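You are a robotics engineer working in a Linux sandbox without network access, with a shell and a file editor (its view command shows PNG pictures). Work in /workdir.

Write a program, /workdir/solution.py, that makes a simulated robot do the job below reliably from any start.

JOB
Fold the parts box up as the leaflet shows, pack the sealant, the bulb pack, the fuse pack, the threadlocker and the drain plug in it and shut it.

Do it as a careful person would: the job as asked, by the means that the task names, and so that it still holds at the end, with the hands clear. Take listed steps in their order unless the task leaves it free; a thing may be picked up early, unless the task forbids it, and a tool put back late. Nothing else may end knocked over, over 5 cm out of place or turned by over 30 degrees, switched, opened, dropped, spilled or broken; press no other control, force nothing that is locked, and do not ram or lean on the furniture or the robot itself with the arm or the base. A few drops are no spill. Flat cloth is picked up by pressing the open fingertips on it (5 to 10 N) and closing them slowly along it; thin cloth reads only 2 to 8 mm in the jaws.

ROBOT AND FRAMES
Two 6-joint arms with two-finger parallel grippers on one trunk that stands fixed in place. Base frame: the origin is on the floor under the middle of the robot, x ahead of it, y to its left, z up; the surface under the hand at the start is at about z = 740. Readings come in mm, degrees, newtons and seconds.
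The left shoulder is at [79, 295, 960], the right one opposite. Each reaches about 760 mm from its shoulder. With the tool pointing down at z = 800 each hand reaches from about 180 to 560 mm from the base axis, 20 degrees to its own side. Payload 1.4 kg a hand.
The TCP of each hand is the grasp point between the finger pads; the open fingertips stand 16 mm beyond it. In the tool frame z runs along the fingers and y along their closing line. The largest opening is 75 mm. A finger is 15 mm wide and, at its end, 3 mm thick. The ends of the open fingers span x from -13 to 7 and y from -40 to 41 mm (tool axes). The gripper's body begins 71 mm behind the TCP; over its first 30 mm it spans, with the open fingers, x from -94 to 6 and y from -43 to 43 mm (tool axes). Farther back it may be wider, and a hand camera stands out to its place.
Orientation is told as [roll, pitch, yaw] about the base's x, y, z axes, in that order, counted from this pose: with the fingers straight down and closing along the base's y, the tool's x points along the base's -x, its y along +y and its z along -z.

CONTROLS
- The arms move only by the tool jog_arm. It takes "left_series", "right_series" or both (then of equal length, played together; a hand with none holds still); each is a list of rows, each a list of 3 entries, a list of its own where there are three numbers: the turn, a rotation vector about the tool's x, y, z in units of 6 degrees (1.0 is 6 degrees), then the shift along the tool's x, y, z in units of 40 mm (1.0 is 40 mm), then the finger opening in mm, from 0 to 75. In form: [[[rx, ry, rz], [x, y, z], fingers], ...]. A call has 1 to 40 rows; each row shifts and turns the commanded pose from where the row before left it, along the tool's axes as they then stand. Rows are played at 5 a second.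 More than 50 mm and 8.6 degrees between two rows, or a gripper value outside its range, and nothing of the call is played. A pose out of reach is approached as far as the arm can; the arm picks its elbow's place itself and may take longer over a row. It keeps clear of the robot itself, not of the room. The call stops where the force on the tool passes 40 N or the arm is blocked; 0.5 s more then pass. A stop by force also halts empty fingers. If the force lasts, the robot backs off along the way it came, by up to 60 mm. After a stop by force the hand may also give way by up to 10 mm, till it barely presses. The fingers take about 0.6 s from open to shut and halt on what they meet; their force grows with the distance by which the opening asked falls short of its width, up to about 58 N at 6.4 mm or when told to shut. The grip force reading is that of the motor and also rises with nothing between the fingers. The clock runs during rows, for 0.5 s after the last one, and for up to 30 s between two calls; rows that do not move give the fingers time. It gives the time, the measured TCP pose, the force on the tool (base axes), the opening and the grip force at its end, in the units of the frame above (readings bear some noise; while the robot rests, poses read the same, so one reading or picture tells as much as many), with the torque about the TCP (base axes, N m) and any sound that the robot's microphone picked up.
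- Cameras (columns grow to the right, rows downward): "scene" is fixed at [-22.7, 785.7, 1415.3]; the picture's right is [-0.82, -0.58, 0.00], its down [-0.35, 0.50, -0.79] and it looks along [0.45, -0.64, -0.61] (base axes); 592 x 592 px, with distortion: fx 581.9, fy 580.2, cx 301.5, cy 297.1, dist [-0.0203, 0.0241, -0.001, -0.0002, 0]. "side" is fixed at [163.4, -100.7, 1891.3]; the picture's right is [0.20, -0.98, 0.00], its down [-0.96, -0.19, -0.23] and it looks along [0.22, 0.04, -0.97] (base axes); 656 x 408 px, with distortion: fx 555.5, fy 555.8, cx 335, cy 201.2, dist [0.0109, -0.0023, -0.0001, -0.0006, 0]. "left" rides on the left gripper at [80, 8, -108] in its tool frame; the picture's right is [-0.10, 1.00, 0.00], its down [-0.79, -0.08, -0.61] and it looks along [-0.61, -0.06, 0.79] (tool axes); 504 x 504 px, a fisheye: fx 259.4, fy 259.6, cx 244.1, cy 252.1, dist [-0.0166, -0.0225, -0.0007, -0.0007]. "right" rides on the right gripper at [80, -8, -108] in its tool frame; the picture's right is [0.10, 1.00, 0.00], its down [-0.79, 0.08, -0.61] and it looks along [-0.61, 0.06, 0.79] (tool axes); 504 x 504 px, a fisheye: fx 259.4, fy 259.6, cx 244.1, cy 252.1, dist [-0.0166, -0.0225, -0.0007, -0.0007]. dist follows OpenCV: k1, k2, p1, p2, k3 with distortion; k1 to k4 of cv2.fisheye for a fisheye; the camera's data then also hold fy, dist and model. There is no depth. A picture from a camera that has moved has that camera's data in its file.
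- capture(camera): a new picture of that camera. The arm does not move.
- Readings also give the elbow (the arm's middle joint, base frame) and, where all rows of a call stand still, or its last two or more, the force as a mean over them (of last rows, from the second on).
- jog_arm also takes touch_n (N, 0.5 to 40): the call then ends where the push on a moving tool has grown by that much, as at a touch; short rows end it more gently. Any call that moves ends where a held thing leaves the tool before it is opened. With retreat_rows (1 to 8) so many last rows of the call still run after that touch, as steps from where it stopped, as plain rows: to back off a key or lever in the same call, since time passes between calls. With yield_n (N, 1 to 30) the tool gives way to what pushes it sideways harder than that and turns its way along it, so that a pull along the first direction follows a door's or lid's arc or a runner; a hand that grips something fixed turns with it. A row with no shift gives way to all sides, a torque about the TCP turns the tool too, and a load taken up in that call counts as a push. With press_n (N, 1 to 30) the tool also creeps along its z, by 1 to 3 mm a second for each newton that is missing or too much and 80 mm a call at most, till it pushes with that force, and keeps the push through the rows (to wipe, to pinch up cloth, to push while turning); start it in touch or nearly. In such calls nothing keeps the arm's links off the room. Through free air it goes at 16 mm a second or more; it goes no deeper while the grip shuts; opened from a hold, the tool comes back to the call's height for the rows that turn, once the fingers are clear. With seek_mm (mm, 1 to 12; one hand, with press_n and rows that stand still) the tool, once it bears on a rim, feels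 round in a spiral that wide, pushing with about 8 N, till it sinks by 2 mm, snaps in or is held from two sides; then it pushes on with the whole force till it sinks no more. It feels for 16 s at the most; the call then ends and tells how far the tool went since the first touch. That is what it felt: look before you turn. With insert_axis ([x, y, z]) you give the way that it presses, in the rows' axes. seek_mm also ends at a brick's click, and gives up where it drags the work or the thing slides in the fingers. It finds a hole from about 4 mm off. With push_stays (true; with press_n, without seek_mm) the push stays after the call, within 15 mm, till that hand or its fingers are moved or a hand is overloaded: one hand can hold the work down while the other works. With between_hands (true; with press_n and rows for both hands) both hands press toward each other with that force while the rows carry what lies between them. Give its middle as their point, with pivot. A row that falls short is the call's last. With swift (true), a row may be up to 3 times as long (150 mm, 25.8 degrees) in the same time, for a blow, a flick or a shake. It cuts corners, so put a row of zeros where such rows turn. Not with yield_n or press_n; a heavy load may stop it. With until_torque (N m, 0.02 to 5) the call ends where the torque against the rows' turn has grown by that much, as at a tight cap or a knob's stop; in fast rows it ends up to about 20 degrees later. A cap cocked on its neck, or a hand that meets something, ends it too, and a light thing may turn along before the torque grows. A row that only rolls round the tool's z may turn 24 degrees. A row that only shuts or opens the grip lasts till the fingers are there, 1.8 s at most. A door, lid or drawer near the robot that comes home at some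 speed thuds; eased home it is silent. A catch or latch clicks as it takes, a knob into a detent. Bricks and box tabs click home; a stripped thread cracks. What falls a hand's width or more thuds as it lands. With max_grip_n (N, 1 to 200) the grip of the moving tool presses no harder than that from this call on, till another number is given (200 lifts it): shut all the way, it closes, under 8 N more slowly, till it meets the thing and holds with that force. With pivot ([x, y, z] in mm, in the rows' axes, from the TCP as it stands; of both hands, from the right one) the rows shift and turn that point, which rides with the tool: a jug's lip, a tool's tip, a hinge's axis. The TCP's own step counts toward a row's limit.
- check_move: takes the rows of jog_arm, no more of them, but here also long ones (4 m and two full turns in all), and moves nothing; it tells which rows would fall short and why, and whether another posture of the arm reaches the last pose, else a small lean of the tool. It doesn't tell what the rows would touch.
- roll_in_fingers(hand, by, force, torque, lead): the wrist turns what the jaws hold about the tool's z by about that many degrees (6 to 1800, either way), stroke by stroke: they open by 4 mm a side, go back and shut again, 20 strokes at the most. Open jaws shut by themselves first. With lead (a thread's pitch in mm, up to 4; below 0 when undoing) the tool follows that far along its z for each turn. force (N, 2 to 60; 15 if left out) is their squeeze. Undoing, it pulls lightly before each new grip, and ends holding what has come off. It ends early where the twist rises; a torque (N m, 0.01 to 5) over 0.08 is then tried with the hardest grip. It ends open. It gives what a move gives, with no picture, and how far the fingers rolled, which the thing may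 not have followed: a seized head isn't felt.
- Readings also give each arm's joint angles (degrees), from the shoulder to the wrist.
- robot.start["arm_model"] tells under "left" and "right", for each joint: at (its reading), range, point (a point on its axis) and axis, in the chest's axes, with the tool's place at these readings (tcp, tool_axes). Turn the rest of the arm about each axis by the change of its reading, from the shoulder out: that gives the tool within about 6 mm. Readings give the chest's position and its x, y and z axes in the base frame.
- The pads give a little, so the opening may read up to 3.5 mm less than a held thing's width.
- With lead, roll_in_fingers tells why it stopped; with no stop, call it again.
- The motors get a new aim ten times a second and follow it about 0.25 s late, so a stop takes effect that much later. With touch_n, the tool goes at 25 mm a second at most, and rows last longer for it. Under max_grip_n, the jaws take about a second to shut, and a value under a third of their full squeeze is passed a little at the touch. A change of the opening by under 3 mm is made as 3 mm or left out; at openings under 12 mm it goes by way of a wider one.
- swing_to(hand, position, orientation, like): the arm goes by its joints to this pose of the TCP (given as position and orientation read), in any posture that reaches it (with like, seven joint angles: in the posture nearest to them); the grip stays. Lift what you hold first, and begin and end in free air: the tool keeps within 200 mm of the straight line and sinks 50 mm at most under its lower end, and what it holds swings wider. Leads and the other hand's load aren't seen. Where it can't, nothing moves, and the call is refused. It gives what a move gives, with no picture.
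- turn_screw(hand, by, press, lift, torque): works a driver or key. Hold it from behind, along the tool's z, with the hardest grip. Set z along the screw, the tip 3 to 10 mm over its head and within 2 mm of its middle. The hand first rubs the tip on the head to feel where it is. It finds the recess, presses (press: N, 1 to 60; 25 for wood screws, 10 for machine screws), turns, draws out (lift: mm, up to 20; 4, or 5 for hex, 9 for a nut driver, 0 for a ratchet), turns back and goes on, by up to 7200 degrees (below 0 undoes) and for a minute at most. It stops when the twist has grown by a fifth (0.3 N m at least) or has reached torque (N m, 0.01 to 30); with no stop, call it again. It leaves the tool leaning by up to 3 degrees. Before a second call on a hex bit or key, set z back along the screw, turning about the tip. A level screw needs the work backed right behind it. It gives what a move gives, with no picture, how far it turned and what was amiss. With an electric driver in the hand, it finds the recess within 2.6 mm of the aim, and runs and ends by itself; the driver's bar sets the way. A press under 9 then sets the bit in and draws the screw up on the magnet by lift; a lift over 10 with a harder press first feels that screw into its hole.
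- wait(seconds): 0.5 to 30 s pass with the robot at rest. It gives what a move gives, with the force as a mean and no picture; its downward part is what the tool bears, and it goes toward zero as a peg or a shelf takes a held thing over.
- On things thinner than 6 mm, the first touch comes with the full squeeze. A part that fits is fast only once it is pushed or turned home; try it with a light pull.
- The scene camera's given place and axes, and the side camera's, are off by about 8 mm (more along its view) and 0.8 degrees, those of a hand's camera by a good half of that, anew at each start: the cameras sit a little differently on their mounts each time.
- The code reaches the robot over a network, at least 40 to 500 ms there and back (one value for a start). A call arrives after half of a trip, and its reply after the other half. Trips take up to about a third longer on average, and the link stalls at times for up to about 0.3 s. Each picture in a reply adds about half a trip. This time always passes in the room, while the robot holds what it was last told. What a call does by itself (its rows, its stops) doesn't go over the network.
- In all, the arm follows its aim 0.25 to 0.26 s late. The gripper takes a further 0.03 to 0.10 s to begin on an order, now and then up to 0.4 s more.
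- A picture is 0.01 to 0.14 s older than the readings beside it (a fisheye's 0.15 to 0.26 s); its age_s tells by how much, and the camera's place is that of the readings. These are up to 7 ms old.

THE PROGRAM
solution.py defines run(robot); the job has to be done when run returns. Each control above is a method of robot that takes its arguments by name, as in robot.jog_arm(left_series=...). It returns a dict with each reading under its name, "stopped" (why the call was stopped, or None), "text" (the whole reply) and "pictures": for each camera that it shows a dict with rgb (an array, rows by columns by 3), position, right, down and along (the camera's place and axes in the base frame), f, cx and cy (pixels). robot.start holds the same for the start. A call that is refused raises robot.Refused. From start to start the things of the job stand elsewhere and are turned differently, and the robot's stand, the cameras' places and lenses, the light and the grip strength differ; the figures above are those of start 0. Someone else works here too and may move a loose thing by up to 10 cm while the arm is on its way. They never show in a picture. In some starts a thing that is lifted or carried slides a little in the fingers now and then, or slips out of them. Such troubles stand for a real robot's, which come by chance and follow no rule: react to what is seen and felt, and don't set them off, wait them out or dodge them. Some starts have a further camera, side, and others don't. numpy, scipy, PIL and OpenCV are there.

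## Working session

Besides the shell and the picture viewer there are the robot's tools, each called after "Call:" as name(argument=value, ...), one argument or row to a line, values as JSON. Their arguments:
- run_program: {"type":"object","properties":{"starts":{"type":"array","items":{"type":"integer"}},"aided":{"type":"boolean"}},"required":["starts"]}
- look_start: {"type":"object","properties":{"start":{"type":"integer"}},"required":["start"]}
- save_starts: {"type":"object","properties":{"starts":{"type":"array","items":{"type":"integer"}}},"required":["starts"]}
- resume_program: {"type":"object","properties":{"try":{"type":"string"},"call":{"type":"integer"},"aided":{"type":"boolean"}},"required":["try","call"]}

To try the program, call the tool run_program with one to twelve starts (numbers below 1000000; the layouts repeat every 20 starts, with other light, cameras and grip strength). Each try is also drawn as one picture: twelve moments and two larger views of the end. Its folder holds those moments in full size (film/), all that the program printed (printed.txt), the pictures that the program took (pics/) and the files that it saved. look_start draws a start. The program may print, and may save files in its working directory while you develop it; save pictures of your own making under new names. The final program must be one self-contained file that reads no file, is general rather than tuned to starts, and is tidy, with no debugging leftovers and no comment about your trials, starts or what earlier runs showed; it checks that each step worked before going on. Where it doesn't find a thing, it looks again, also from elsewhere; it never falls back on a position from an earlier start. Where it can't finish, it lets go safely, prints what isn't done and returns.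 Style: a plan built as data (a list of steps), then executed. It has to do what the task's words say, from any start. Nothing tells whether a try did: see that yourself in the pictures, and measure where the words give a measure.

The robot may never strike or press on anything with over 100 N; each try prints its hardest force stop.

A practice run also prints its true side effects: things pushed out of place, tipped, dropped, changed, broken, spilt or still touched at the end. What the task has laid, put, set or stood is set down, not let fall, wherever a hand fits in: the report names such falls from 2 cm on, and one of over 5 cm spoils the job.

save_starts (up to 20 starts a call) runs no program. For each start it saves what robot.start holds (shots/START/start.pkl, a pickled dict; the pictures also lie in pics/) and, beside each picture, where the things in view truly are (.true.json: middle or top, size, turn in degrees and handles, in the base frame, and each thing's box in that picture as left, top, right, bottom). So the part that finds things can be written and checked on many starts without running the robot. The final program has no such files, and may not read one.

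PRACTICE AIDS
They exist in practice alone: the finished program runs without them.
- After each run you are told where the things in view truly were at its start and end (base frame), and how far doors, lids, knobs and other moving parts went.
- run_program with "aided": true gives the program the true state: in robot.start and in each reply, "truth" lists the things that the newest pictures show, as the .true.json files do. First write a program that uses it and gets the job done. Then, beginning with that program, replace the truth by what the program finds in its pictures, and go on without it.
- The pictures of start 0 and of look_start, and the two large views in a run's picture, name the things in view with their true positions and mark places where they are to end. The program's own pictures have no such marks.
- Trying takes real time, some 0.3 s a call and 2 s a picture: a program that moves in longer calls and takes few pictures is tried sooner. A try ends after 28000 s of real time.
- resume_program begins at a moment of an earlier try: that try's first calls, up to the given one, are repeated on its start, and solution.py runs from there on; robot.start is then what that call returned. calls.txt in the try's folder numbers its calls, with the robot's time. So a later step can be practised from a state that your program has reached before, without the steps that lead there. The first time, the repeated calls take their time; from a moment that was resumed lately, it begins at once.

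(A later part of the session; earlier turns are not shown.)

```bash
cd /workdir/dev && cat > col.py <<'EOF'
from kin import *
def line(a,b,n,r): return [[*(np.array(a,float)+(np.array(b,float)-a)*k/(n-1)),r] for k in range(n)]
def hand_spheres(g,s):
    S=[]
    for e in (-1,1):
        y=lambda v:e*(g/2+v)
        S+=[[1,y(1),12,5],[-2,y(3),0,8],[-1,y(6),-16,9],[-22,y(6),-16,9],[-5,y(13),-38,13],[-30,y(13),-40,13],[-55,y(13),-48,10],[-82,y(13),-55,11]]
    S+=[[x,y,-70,15] for x in (-7,-44,-81) for y in (-33,0,33)]
    S+=[[-82,0,-98,17]]
    S+=line((-44,0,-105),(-44,0,-165),3,30)
    S+=line((0,0,-123),(60,7*s,-123),4,8)+[[88,8*s,-120,20]]
    return np.array(S)
def spheres(h,q,g):
    T,p,B=fk(h,q,True);S=hand_spheres(g,SIDE[h])
    out=[np.c_[app(T,S[:,:3]),S[:,3]]]
    A=rz(-SIDE[h]*q[0])@ry(q[1]+q[2])
    e=p[1]+A@[-60,0,0]
    out.append(np.array(line(p[0],p[1],6,36)+line(e,p[2],7,30)+[[*(p[2]+B@[-40,0,35]),30],[*(p[3]+B@[-50,0,0]),32],[*(p[3]+B@[-72,0,0]),32],[*(p[2]+B@[0,0,35]),28]]))
    return np.vstack(out)
def gap(A,B):
    d=np.linalg.norm(A[:,None,:3]-B[None,:,:3],axis=-1)-A[:,None,3]-B[None,:,3]
    return d.min(),np.unravel_index(d.argmin(),d.shape)
def boxgap(A,lo,hi):
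    d=np.linalg.norm(np.maximum(0,np.maximum(lo-A[:,:3],A[:,:3]-hi)),axis=1)-A[:,3];return d.min(),d.argmin()
EOF
cat > an6.py <<'EOF'
from col import *
import pickle,re,collections
from scipy.optimize import least_squares
D=pickle.load(open('../runs/012_start4/probe.pkl','rb'))
why=collections.Counter();body=[];oth=[];free=[]
for paths,t in D:
    m=re.findall(r'(\w+) hand would fall short: row [\d, ]+\(row (\d+): ([^;]+);',t)
    if not m:
        if len(paths)==2: free.append(min(gap(*[spheres(h,ik(h,p[k])[0],0) for h,p in paths.items()])[0] for k in range(6,len(paths['left']),3)))
        continue
    h,row,w=min(m,key=lambda v:int(v[1]));row=int(row);why[w,row>7]+=1
    if row<=7: continue
    S={hh:spheres(hh,ik(hh,p[row-1])[0],0) for hh,p in paths.items()}
    if 'body' in w: body.append(S[h])
    if 'other' in w: oth.append(gap(S['left'],S['right']))
print(why)
n=len(hand_spheres(0,1));n0=n+13
def res(x): return [boxgap(np.delete(S,range(n,n+2),0),np.array([-200,-400,x[1]]),np.array([x[0],400,x[2]]))[0] for S in body]
r=least_squares(res,[150,850,900],loss='soft_l1',f_scale=3);print(r.x,np.percentile(r.fun,[0,5,25,50,75,95,100]))
by=collections.defaultdict(list)
for S in body:
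    d,i=boxgap(np.delete(S,range(n,n+2),0),np.array([-200,-400,r.x[1]]),np.array([r.x[0],400,r.x[2]]));by[i].append(round(d))
for i in sorted(by): print(i,sorted(by[i]))
print('other',np.percentile([o[0] for o in oth],[0,5,25,50,75,95,100]),'free',np.percentile(free,[0,5,25]))
by=collections.defaultdict(list)
for d,ij in oth:
    for i in ij: by[i].append(round(d))
for i in sorted(by): print(i,len(by[i]),np.percentile(by[i],[0,50,90,100]))
EOF
python3 an6.py
```

```text
Traceback (most recent call last):
  File "/workdir/dev/an6.py", line 15, in <module>
    if 'other' in w: oth.append(gap(S['left'],S['right']))
                                              ~^^^^^^^^^
KeyError: 'right'
```

```bash
cd /workdir/dev && sed -i "s/if 'other' in w: oth/if 'other' in w and len(S)==2: oth/" an6.py && python3 an6.py
```

```text
Counter({("the arm would meet the robot's body", True): 270, ("the arm would meet the robot's body", False): 178, ('the arm would meet the other arm', True): 110, ('the arm would meet the other arm', False): 6})
[173.72121133 735.17463999 873.97722306] [-23.43660893 -20.          -9.53065758  -1.73347711   3.67612133
  12.22278505  23.0268264 ]
0 [-5, -5, -5, -5, -5, -5, -1, 0, 1, 1, 2, 2, 2, 2, 2, 3, 4, 4, 5, 9, 11, 12, 18]
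1 [-8, -8, -8, -8, -2, 4, 6, 9, 20]
2 [-9, -9, -9, -1, 5, 8, 12, 15]
3 [-6, 2, 3, 3, 7, 9, 11, 11, 13]
4 [-13, -13, -12, -11, -10, -10, -7, -5, -5, -4, -3, 1, 7, 9, 13]
5 [12]
6 [-3, 1, 1]
7 [-11, 1]
8 [-5, 0, 1, 3, 3, 3, 4, 5, 5, 7, 7, 7, 8, 9, 10, 13, 17, 23]
9 [-7, 1, 4, 10, 13, 13]
10 [-9, -8, 0, 1, 8, 9, 10, 13, 19]
11 [-2]
12 [-13, -11, -11, -9, -2, -1, -1, -1, 4, 5, 7, 7, 8, 8]
13 [-1, 6]
14 [1]
15 [-9, -1]
16 [-15, -15, -15, -14, -11, -10, -10, -9, -6, -5, -5, -4, -4, -4, -4, -2, -2, -1, 1, 1, 1, 1, 2, 2, 4, 6, 7, 10, 11, 12]
17 [-15]
18 [-15, -15, -13, -11, -7, -6, -2, -1, 0, 0, 1, 2, 2, 3, 3, 4, 4, 5, 5, 6, 7, 8, 11]
19 [-4, 0]
22 [-10, -8, -7, -6, -4, -4, -4, -3, -3, -2, -1, 0, 0, 1, 1, 4]
23 [-15]
24 [-15, -14, -14, -12, -11, -8, -5, -4, -3, -3, -3, -2, -2, -1, -1, -1, -1, 1, 1, 2, 2, 3, 13]
25 [-17, -12]
27 [-23, -23, -18, -17]
28 [-19, -11]
33 [-20, -20, -20, -20, -20, -20, -20, -20, -20, -20, -20, -20, -20, -20, -20, -20, -19, -19, -19, -18, -18, -18, -16, -16, -15, -15, -15, -15, -12, -12, -10, -9, -6, -6, -6, -5, -4, -4, -4, 0, 2, 7]
48 [-8]
other [-32.73932706 -20.05696199 -13.13748738  -5.31883365   0.90687692
   8.7560337   17.59505458] free [-59.64730666 -53.86239089 -45.92675559]
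1 2 [-11.   -0.5   7.9  10. ]
4 3 [-4.  -4.   4.8  7. ]
5 2 [-19.  -18.  -17.2 -17. ]
7 3 [-18.  -14.  -13.2 -13. ]
9 1 [-8. -8. -8. -8.]
10 1 [-11. -11. -11. -11.]
12 3 [-15.  -14.   -6.8  -5. ]
14 3 [-13.   -5.   -2.6  -2. ]
15 2 [-15.  -14.5 -14.1 -14. ]
16 8 [-23.  -13.5  -1.6  18. ]
17 3 [-25.  -15.  -14.2 -14. ]
18 10 [-19.  -14.   -4.9  -4. ]
19 6 [-20.  -11.5  -7.   -4. ]
21 3 [-13.  -12.   -5.6  -4. ]
22 10 [-25.   -3.    5.3   8. ]
23 5 [-19.  -18.  -16.8 -16. ]
24 15 [-19. -12.   7.  10.]
25 5 [-19.  -12.    0.2   1. ]
26 7 [-33.  -13.    0.8   2. ]
27 6 [-10.    0.5   5.    8. ]
28 6 [-7.  -2.5  0.5  2. ]
29 2 [-5.   1.5  6.7  8. ]
31 4 [-20.   -3.5  -0.2   1. ]
33 21 [-33.  -8.  -2.  -1.]
45 1 [12. 12. 12. 12.]
46 2 [ 9.   9.5  9.9 10. ]
47 7 [-4.  1.  7.  7.]
48 8 [-15.   -7.5   0.3   1. ]
49 66 [-15.  -1.   7.  18.]
50 1 [9. 9. 9. 9.]
```

```bash
cd /workdir/dev && cat > an7.py <<'EOF'
from col import *
import pickle,sys
ims=[]
lo,hi=np.array([-100,-400,850.]),np.array([150,400,893.])
for i,cn in ((7,'scene'),(6,'side'),(2,'side'),(0,'scene'),(12,'scene'),(7,'side')):
    s=pickle.load(open(f'../shots/{i}/start.pkl','rb'));c=s['pictures'][cn];m=cv2.resize(c['rgb'][:,:,::-1],None,fx=2,fy=2);m=(255*(m/255)**.7).astype(np.uint8)
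    T=inv(camT(c))
    for a in range(3):
        for u in (0,1):
            for v in (0,1):
                p=np.zeros((20,3));p[:,a]=np.linspace(lo[a],hi[a],20);p[:,(a+1)%3]=(lo,hi)[u][(a+1)%3];p[:,(a+2)%3]=(lo,hi)[v][(a+2)%3]
                cv2.polylines(m,[(2*project(c,app(T,p))).astype(np.int32)],False,(0,255,0))
    for h in SIDE:
        for S in spheres(h,qread(s,h),75):
            Q=app(T,S[:3]);uv=2*project(c,Q)
            if np.abs(uv).max()<3000: cv2.circle(m,tuple(uv.astype(int)),int(2*c['f']*S[3]/Q[2]),(0,0,255))
    ims.append(cv2.resize(m,(int(m.shape[1]*600/m.shape[0]),600),interpolation=cv2.INTER_AREA))
cv2.imwrite('../v/m.png',np.vstack([np.hstack([ims[0],ims[1]]),np.hstack([ims[3],ims[5]])]))
EOF
python3 an7.py
```

```text
(no output)
```

View /workdir/v/m.png

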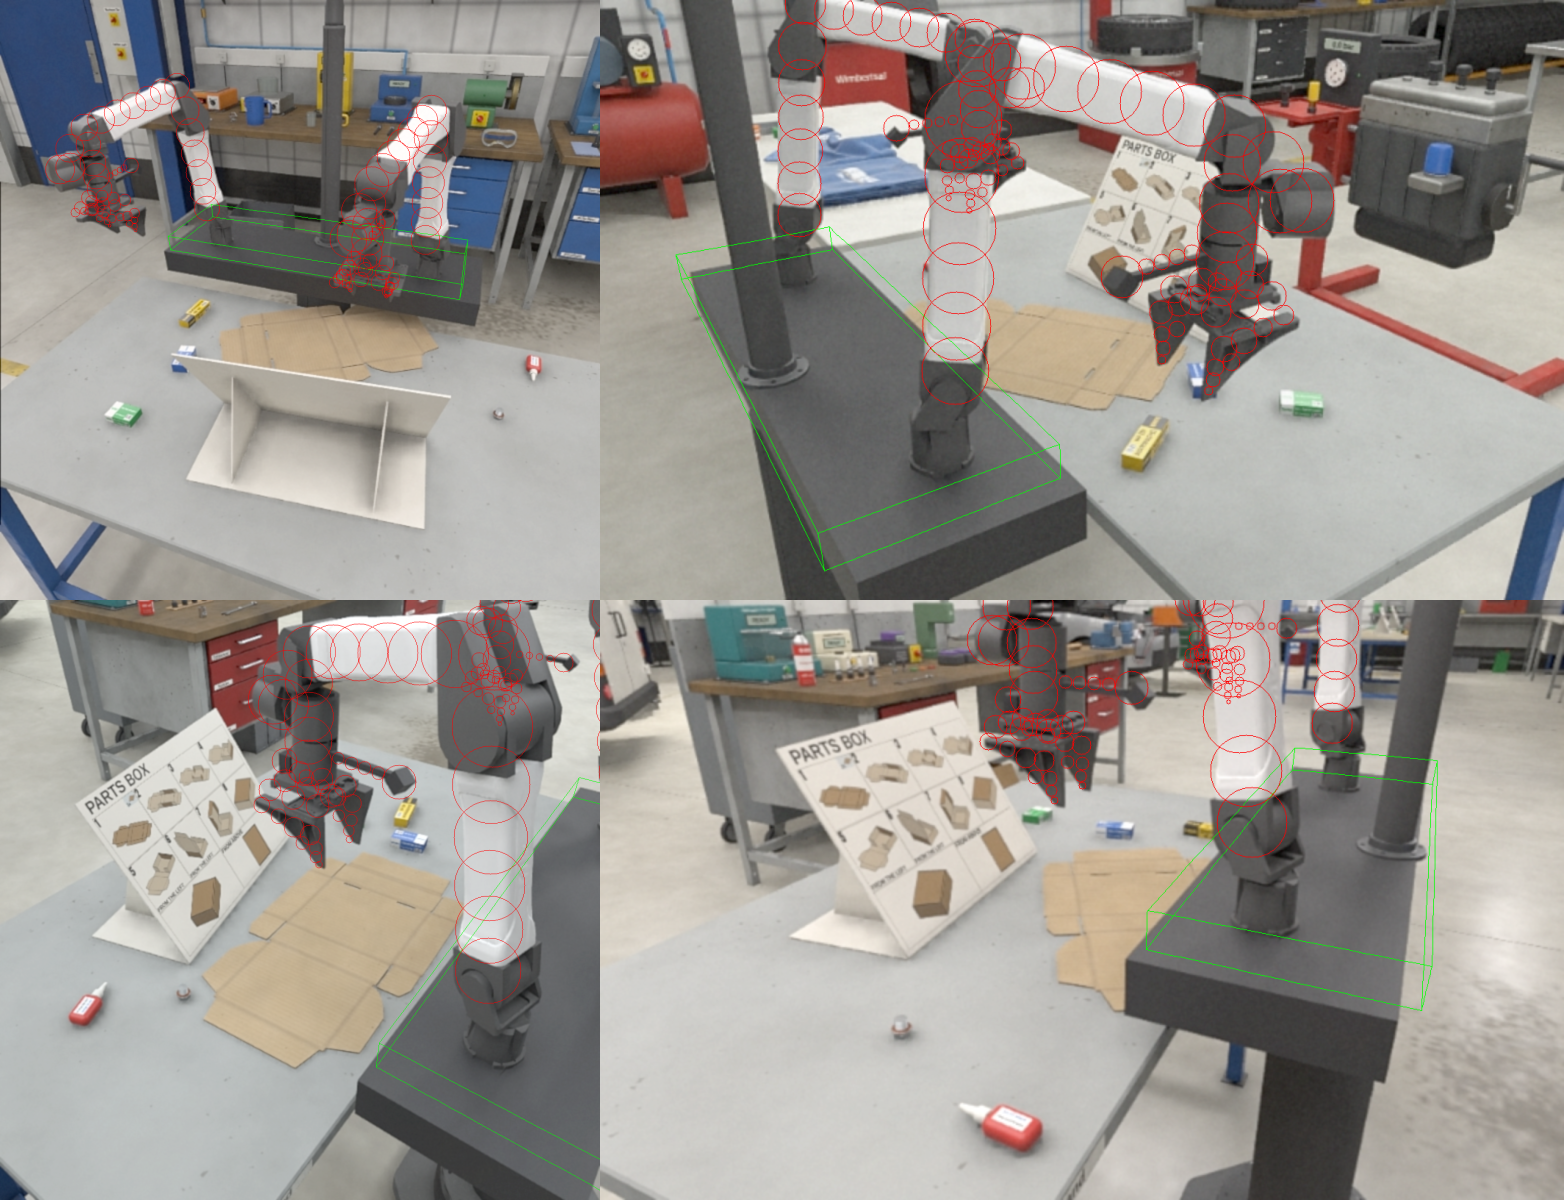

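```bash
cd /workdir/dev && cat > an6.py <<'EOF'
from col import *
import pickle,re,collections
from scipy.optimize import least_squares
D=pickle.load(open('../runs/012_start4/probe.pkl','rb'))
for g in (0,75):
  for cam in (0,1):
    body=[]
    for paths,t in D:
        m=re.findall(r'(\w+) hand would fall short: row [\d, ]+\(row (\d+): ([^;]+);',t)
        if not m or len(paths)==2: continue
        h,row,w=m[0];row=int(row)
        if row<=7 or 'body' not in w: continue
        S=spheres(h,ik(h,paths[h][row-1])[0],g);S[:,0]+=3
        body.append(np.delete(S,([] if cam else list(range(29,34)))+[34,35],0))
    def res(x): return [boxgap(S,np.array([-200,-430,x[1]]),np.array([x[0],430,x[2]]))[0]-x[3] for S in body]
    r=least_squares(res,[160,810,860,10],loss='soft_l1',f_scale=3);print(g,cam,len(body),r.x.round(),np.percentile(r.fun,[0,5,25,50,75,95,100]).round())
EOF
python3 an6.py
```

```text
0 0 268 [221. 814. 888. -14.] [-18. -14.  -1.  -1.   2.   9.  47.]
0 1 268 [200. 780. 904. -15.] [-17.  -5.  -3.   0.   2.   6.  10.]
75 0 268 [139. 807. 843.  26.] [-10.  -6.  -3.   0.   3.  29.  89.]
75 1 268 [149. 798. 849.  13.] [-11.  -6.  -3.   0.   2.   8.  25.]
```

```bash
cd /workdir/dev && python3 - <<'EOF'
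s=open('bot.py').read()
s=s.replace("from kin import *","from col import *")
s=s.replace("""        s.sg[h]=sg
""","""        s.sg[h]=sg
        o='left' if h=='right' else 'right';So=spheres(o,ik(o,s.des.get(o,s.true(o)))[0],s.g[o])
        SS=[spheres(h,ik(h,T)[0],max(s.g[h],g or 0)) for T in out]
        a=min(gap(S,So)[0] for S in SS);p=min(plate(S) for S in SS)
        if a<20 or p<15: print(f'   close: arm {a:.0f} plate {p:.0f}')
""")
s+='''
def plate(S): return boxgap(np.delete(S,[34,35],0),np.array([-200,-430,800]),np.array([150,430,850]))[0]
'''
open('bot.py','w').write(s)
EOF
python3 -c "
from bot import *
S=lambda h,T,g:spheres(h,ik(h,B0@T)[0],g)
Rr=S('right',tool([-150,-5,0],90,0,-20,at=(1,39,16)),75);R2=S('right',tool([-60,-5,40],90,0,0),0)
print(plate(Rr))
for yaw in (-90,-60,-30,0,30):
  print(yaw,[(round(gap(S('left',tool([30,0,0],yaw,p),75),Rr)[0]),round(gap(S('left',tool([30,0,0],yaw,p),75),R2)[0]),round(ik('left',B0@tool([30,0,0],yaw,p))[1])) for p in (0,20,35)])
"

```

```text
28.844626089701535
-90 [(41, -11, 41), (41, -11, 62), (41, -22, 58)]
-60 [(56, -12, 39), (42, -20, 70), (33, -45, 52)]
-30 [(35, -17, 38), (-16, -26, 69), (4, -37, 50)]
0 [(28, -23, 40), (-19, -28, 68), (-10, -36, 57)]
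30 [(42, 7, 43), (28, -21, 50), (33, -48, 45)]
```

```bash
cat > /workdir/solution.py <<'EOF'
import sys; sys.path.insert(0,'/workdir/dev')
from bot import *
def run(robot):
    b=X(robot)
    try:
        L,R='left','right'
        h=lambda z:tool([55,35,z],0,0,0)
        h=lambda z:tool([50,40,z],-75,10)
        b.mv(L,h(60),75,joint=True,say=0)
        b.mv(L,h(8),step=15,say=0)
        b.mv(L,h(-28),step=5);b.look('side')
        b.at[R]=(1,39,16)
        t=lambda x,z,r=20:tool([x,25,z],90,0,-r,at=b.at[R])
        b.mv(R,t(-150,60,0),75,joint=True,say=0)
        b.mv(R,[t(-160,30,8),t(-160,8,16)],step=15,say=0)
        b.mv(R,t(-160,-4,16),step=3,say=0)
        b.mv(R,t(-135,-4),step=3);b.look('right')
        b.mv(R,t(-133,5),step=1.5);b.look('right')
        b.mv(R,t(-130,12),step=1.5);b.look('right','side')
        b.mv(R,t(-125,15),step=3);b.look('right','side')
    finally: b.save()
EOF
```

```text
(no output)
```

Call:
run_program(
  starts=[0],
  aided=true,
)

```text
start 0: the program crashed; ended at 13 s after 5 calls; force stops 0; side effects: kit box is still touched; picture: runs/013_start0/film.png
truly, at the start (base frame, mm): parts box middle [379.0, 64.0, 741.0], turned 3.0 degrees; sealant middle [486.0, -311.0, 751.0], turned 105.0 degrees; parts box inside top [379.0, 66.0, 743.0], turned 3.0 degrees; bulb pack middle [421.0, -202.0, 751.0], turned 12.0 degrees; fuse pack middle [570.0, -217.0, 749.0], turned -45.0 degrees; threadlocker middle [595.0, 478.0, 750.0], turned -70.0 degrees; drain plug middle [497.0, 384.0, 751.0], turned 11.0 degrees; parts box back wall middle [373.0, 172.0, 741.0], turned to -0.0 degrees (shut 90.0, open 0.0); parts box lid middle [367.0, 275.0, 741.0], turned to 0.0 degrees (shut 90.0, open 0.0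); parts box left lid wing middle [250.0, 272.0, 741.0], turned to 0.0 degrees (shut 90.0, open 0.0); parts box left back ear middle [245.0, 164.0, 741.0], turned to 0.0 degrees (shut 90.0, open 0.0); parts box lid flap middle [362.0, 373.0, 741.0], turned to 0.0 degrees (shut 90.0, open 0.0); parts box right lid wing middle [484.0, 285.0, 741.0], turned to 0.0 degrees (shut 90.0, open 0.0); parts box right back ear middle [501.0, 179.0, 741.0], turned to 0.0 degrees (shut 90.0, open 0.0); parts box left side middle [251.0, 57.0, 741.0], turned to 0.0 degrees (shut 90.0, open 0.0); parts box right side middle [507.0, 71.0, 741.0], turned to 0.0 degrees (shut 90.0, open 0.0)
truly, at the end (base frame, mm): parts box middle [379.0, 64.0, 741.0], turned 3.0 degrees; sealant middle [486.0, -311.0, 751.0], turned 105.0 degrees; parts box inside top [379.0, 66.0, 743.0], turned 3.0 degrees; bulb pack middle [421.0, -202.0, 751.0], turned 12.0 degrees; fuse pack middle [570.0, -217.0, 749.0], turned -45.0 degrees; threadlocker middle [595.0, 478.0, 750.0], turned -70.0 degrees; drain plug middle [497.0, 384.0, 751.0], turned 11.0 degrees; parts box back wall middle [373.0, 172.0, 741.0], turned to 0.0 degrees (shut 90.0, open 0.0); parts box right side middle [507.0, 71.0, 741.0], turned to 0.0 degrees (shut 90.0, open 0.0); parts box right back ear middle [501.0, 179.0, 741.0], turned to 0.0 degrees (shut 90.0, open 0.0); parts box front wall middle [385.0, -44.0, 742.0], turned to -0.0 degrees (shut 90.0, open 0.0); parts box wall top middle [387.0, -74.0, 742.0], turned to -0.0 degrees (shut 90.0, open 0.0); parts box inner wall middle [389.0, -103.0, 742.0], turned to -0.0 degrees (shut 90.0, open 0.0); parts box right front ear middle [513.0, -36.0, 742.0], turned to -0.0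 degrees (shut 90.0, open 0.0); parts box lid middle [367.0, 275.0, 742.0], turned to -0.0 degrees (shut 90.0, open 0.0); parts box left front ear middle [257.0, -51.0, 742.0], turned to -0.0 degrees (shut 90.0, open 0.0)
truly, parts that move: parts box back wall turns from 90 (shut) to 0 (open) degrees: -0 at the start, -0 to -0 on the way, 0 at the end; parts box lid turns from 90 (shut) to 0 (open) degrees: 0 at the start, 0 to 0 on the way, -0 at the end; parts box left lid wing turns from 90 (shut) to 0 (open) degrees: 0 at the start, 0 to 0 on the way, 0 at the end; parts box left back ear turns from 90 (shut) to 0 (open) degrees: 0 at the start, 0 to 0 on the way, 0 at the end; parts box lid flap turns from 90 (shut) to 0 (open) degrees: 0 at the start, 0 to 0 on the way, 0 at the end; parts box right lid wing turns from 90 (shut) to 0 (open) degrees: 0 at the start, 0 to 0 on the way, 0 at the end; parts box right back ear turns from 90 (shut) to 0 (open) degrees: 0 at the start, 0 to 0 on the way, 0 at the end; parts box left side turns from 90 (shut) to 0 (open) degrees: 0 at the start, 0 to 0 on the way, 0 at the end
3 l want [ 50.  40. -28.] is [48.8 39.6 -0.6] F [-4.4  2.8 16.5] w 75.1 
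   # 4 {} ([379.0, 64.0, 741.0], 3.0, 0)
   close: arm -56 plate 52
Traceback (most recent call last):
  File "solution.py", line 14, in run
    b.mv(R,t(-150,60,0),75,joint=True,say=0)
    ~~~~^^^^^^^^^^^^^^^^^^^^^^^^^^^^^^^^^^^^
  File "/workdir/dev/bot.py", line 105, in mv
    r=s.play({h:s.plan(h,Ts,g,step,turn,comp,joint)},quiet=True,**k)
  File "/workdir/dev/bot.py", line 37, in play
    if 'out of reach' in key: raise RuntimeError(key+str(r[key]))
                              ^^^^^^^^^^^^^^^^^^^^^^^^^^^^^^^^^^^
RuntimeError: right hand out of reach, approached as far as the arm canrow 22 (row 22: the arm would meet the other arm; short by 27.0 mm and 3.0 degrees)
```

```bash
cd /workdir/dev && cat > dry.py <<'EOF'
import sys,runpy,os
from bot import *
class Fake:
    class Refused(Exception): pass
    def __init__(s,i):
        s.start=pickle.load(open(f'/workdir/shots/{i}/start.pkl','rb'));s.T={h:tread(s.start,h) for h in SIDE};s.g={h:75 for h in SIDE}
    def rep(s):
        r={'stopped':None,'text':'','clock':0,'pictures':s.start['pictures']}
        for h in SIDE: r.update({h+'_position':s.T[h][:3,3],h+'_orientation':rpy(s.T[h][:3,:3]),h+'_contact_force':[0,0,0],h+'_grip_width':s.g[h]})
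        return r
    def jog_arm(s,**k):
        for h in SIDE:
            for t,p,g in k.get(h+'_series',[]): s.T[h]=s.T[h]@T_(Rot.from_rotvec(np.array(t)*6,degrees=True).as_matrix(),np.array(p)*40);s.g[h]=g
        return s.rep()
    def capture(s,camera): return s.rep()
    def wait(s,seconds): return s.rep()
os.chdir('/tmp');Bot.save=lambda s:None;X.look=lambda s,*a:None
runpy.run_path('/workdir/solution.py')['run'](Fake(int(sys.argv[1]) if len(sys.argv)>1 else 0))
EOF
cat > /workdir/solution.py <<'EOF'
import sys; sys.path.insert(0,'/workdir/dev')
from bot import *
def run(robot):
    b=X(robot)
    try:
        L,R='left','right'
        b.mv(L,tool([0,345,120],0,0,0),75,joint=True,say=0)
        h=lambda z:tool([0,170,z],90,35)
        b.mv(R,h(60),75,joint=True,say=0)
        b.mv(R,h(8),step=15,say=0)
        b.mv(R,h(-28),step=5);b.look('side')
        b.at[L]=(1,39,16)
        t=lambda y,z,r=25:tool([0,y,z],0,0,-r,at=b.at[L])
        b.mv(L,[t(343,30),t(343,8)],step=15,say=0)
        b.mv(L,t(343,-4),step=3,say=0)
        b.mv(L,t(312,-4),step=3);b.look('left')
        b.mv(L,t(312,5),step=1.5);b.look('left')
        b.mv(L,t(312,12),step=1.5);b.look('left','scene')
        b.mv(L,t(305,15),step=3);b.look('left','scene')
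        b.mv(L,[t(345,15),t(345,40)],step=15,say=0);b.look('left','scene')
    finally: b.save()
EOF
python3 dry.py
```

```text
Traceback (most recent call last):
  File "/workdir/dev/dry.py", line 18, in <module>
    runpy.run_path('/workdir/solution.py')['run'](Fake(int(sys.argv[1]) if len(sys.argv)>1 else 0))
    ~~~~~~~~~~~~~~~~~~~~~~~~~~~~~~~~~~~~~~~~~~~~~^^^^^^^^^^^^^^^^^^^^^^^^^^^^^^^^^^^^^^^^^^^^^^^^^^
  File "/workdir/solution.py", line 9, in run
    b.mv(R,h(60),75,joint=True,say=0)
    ~~~~^^^^^^^^^^^^^^^^^^^^^^^^^^^^^
  File "/workdir/dev/bot.py", line 105, in mv
    r=s.play({h:s.plan(h,Ts,g,step,turn,comp,joint)},quiet=True,**k)
                ~~~~~~^^^^^^^^^^^^^^^^^^^^^^^^^^^^^
  File "/workdir/dev/bot.py", line 90, in plan
    if m<1: raise RuntimeError(f'unreach {h} {q} {app(inv(s.B)@T,[1,0,16])}')
            ^^^^^^^^^^^^^^^^^^^^^^^^^^^^^^^^^^^^^^^^^^^^^^^^^^^^^^^^^^^^^^^^^
RuntimeError: unreach right [ 56.1  73.7  28.8  48.3  69.8 -31.8] [  0. 170.  60.]
```

Call:
run_program(
  starts=[0],
  aided=true,
)

```text
start 0: the program crashed; ended at 3 s after 1 calls; force stops 0; side effects: none; picture: runs/014_start0/film.png
truly, at the start (base frame, mm): parts box middle [379.0, 64.0, 741.0], turned 3.0 degrees; sealant middle [486.0, -311.0, 751.0], turned 105.0 degrees; parts box inside top [379.0, 66.0, 743.0], turned 3.0 degrees; bulb pack middle [421.0, -202.0, 751.0], turned 12.0 degrees; fuse pack middle [570.0, -217.0, 749.0], turned -45.0 degrees; threadlocker middle [595.0, 478.0, 750.0], turned -70.0 degrees; drain plug middle [497.0, 384.0, 751.0], turned 11.0 degrees; parts box back wall middle [373.0, 172.0, 741.0], turned to -0.0 degrees (shut 90.0, open 0.0); parts box lid middle [367.0, 275.0, 741.0], turned to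 0.0 degrees (shut 90.0, open 0.0); parts box left lid wing middle [250.0, 272.0, 741.0], turned to 0.0 degrees (shut 90.0, open 0.0); parts box left back ear middle [245.0, 164.0, 741.0], turned to 0.0 degrees (shut 90.0, open 0.0); parts box lid flap middle [362.0, 373.0, 741.0], turned to 0.0 degrees (shut 90.0, open 0.0); parts box right lid wing middle [484.0, 285.0, 741.0], turned to 0.0 degrees (shut 90.0, open 0.0); parts box right back ear middle [501.0, 179.0, 741.0], turned to 0.0 degrees (shut 90.0, open 0.0); parts box left side middle [251.0, 57.0, 741.0], turned to 0.0 degrees (shut 90.0, open 0.0); parts box right side middle [507.0, 71.0, 741.0], turned to 0.0 degrees (shut 90.0, open 0.0)
truly, at the end (base frame, mm): parts box middle [379.0, 64.0, 741.0], turned 3.0 degrees; sealant middle [486.0, -311.0, 751.0], turned 105.0 degrees; parts box inside top [379.0, 66.0, 743.0], turned 3.0 degrees; bulb pack middle [421.0, -202.0, 751.0], turned 12.0 degrees; fuse pack middle [570.0, -217.0, 749.0], turned -45.0 degrees; threadlocker middle [595.0, 478.0, 750.0], turned -70.0 degrees; drain plug middle [497.0, 384.0, 751.0], turned 11.0 degrees; parts box lid flap middle [362.0, 373.0, 741.0], turned to 0.0 degrees (shut 90.0, open 0.0); parts box lid middle [367.0, 275.0, 741.0], turned to 0.0 degrees (shut 90.0, open 0.0); parts box right lid wing middle [484.0, 285.0, 741.0], turned to 0.0 degrees (shut 90.0, open 0.0); parts box left lid wing middle [250.0, 272.0, 741.0], turned to 0.0 degrees (shut 90.0, open 0.0); parts box back wall middle [373.0, 172.0, 741.0], turned to -0.0 degrees (shut 90.0, open 0.0); parts box right back ear middle [501.0, 179.0, 741.0], turned to 0.0 degrees (shut 90.0, open 0.0); parts box left back ear middle [245.0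, 164.0, 741.0], turned to 0.0 degrees (shut 90.0, open 0.0); parts box right side middle [507.0, 71.0, 741.0], turned to 0.0 degrees (shut 90.0, open 0.0); parts box left side middle [251.0, 57.0, 741.0], turned to 0.0 degrees (shut 90.0, open 0.0)
truly, parts that move: parts box back wall turns from 90 (shut) to 0 (open) degrees: -0 at the start, -0 to -0 on the way, -0 at the end; parts box lid turns from 90 (shut) to 0 (open) degrees: 0 at the start, 0 to 0 on the way, 0 at the end; parts box left lid wing turns from 90 (shut) to 0 (open) degrees: 0 at the start, 0 to 0 on the way, 0 at the end; parts box left back ear turns from 90 (shut) to 0 (open) degrees: 0 at the start, 0 to 0 on the way, 0 at the end; parts box lid flap turns from 90 (shut) to 0 (open) degrees: 0 at the start, 0 to 0 on the way, 0 at the end; parts box right lid wing turns from 90 (shut) to 0 (open) degrees: 0 at the start, 0 to 0 on the way, 0 at the end; parts box right back ear turns from 90 (shut) to 0 (open) degrees: 0 at the start, 0 to 0 on the way, 0 at the end; parts box left side turns from 90 (shut) to 0 (open) degrees: 0 at the start, 0 to 0 on the way, 0 at the end
Traceback (most recent call last):
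  File "solution.py", line 9, in run
    b.mv(R,h(60),75,joint=True,say=0)
    ~~~~^^^^^^^^^^^^^^^^^^^^^^^^^^^^^
  File "/workdir/dev/bot.py", line 105, in mv
    r=s.play({h:s.plan(h,Ts,g,step,turn,comp,joint)},quiet=True,**k)
                ~~~~~~^^^^^^^^^^^^^^^^^^^^^^^^^^^^^
  File "/workdir/dev/bot.py", line 90, in plan
    if m<1: raise RuntimeError(f'unreach {h} {q} {app(inv(s.B)@T,[1,0,16])}')
            ^^^^^^^^^^^^^^^^^^^^^^^^^^^^^^^^^^^^^^^^^^^^^^^^^^^^^^^^^^^^^^^^^
RuntimeError: unreach right [ 56.1  73.7  28.8  48.3  69.8 -31.8] [  0. 170.  60.]
```

```bash
cd /workdir/dev && cat > /workdir/solution.py <<'EOF'
import sys; sys.path.insert(0,'/workdir/dev')
from bot import *
def run(robot):
    b=X(robot)
    try:
        L,R='left','right'
        b.mv(L,tool([0,345,120],0,0,0),75,joint=True,say=0)
        h=lambda z:tool([-10,155,z],70,42)
        b.mv(R,h(50),75,joint=True,say=0)
        b.mv(R,h(8),step=15,say=0)
        b.mv(R,h(-35),step=5);b.look('side')
        b.at[L]=(1,39,16)
        t=lambda y,z,r=25:tool([-10,y,z],0,0,-r,at=b.at[L])
        b.mv(L,[t(343,30),t(343,8)],step=15,say=0)
        b.mv(L,t(343,-4),step=3,say=0)
        b.mv(L,t(312,-4),step=3);b.look('left')
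        b.mv(L,t(312,5),step=1.5);b.look('left')
        b.mv(L,t(312,12),step=1.5);b.look('left','scene')
        b.mv(L,t(305,15),step=3);b.look('left','scene')
        b.mv(L,[t(345,15),t(345,40)],step=15,say=0);b.look('left','scene')
        b.at[L]=(1,0,16)
        b.mv(L,t(345,40,35),0,say=0)
        def arc(a,r=33):
            a=np.radians(a);return t(287.6+r*np.cos(a)+3*np.sin(a),1.4+r*np.sin(a)-3*np.cos(a),35)
        for top in (45,70,90,110,130,150,170):
            b.mv(L,[t(345,3,35),t(325,3,35)],step=15,say=0)
            b.mv(L,[arc(a) for a in range(15,top+1,5)],step=10);b.look('left')
            b.mv(L,[arc(a) for a in range(top,90,-10)]+[t(350,35,35)],step=10,say=0);b.look('left')
        b.wait(20);b.look('left')
    finally: b.save()
EOF
python3 dry.py | grep -v want
```

```text
(no output)
```

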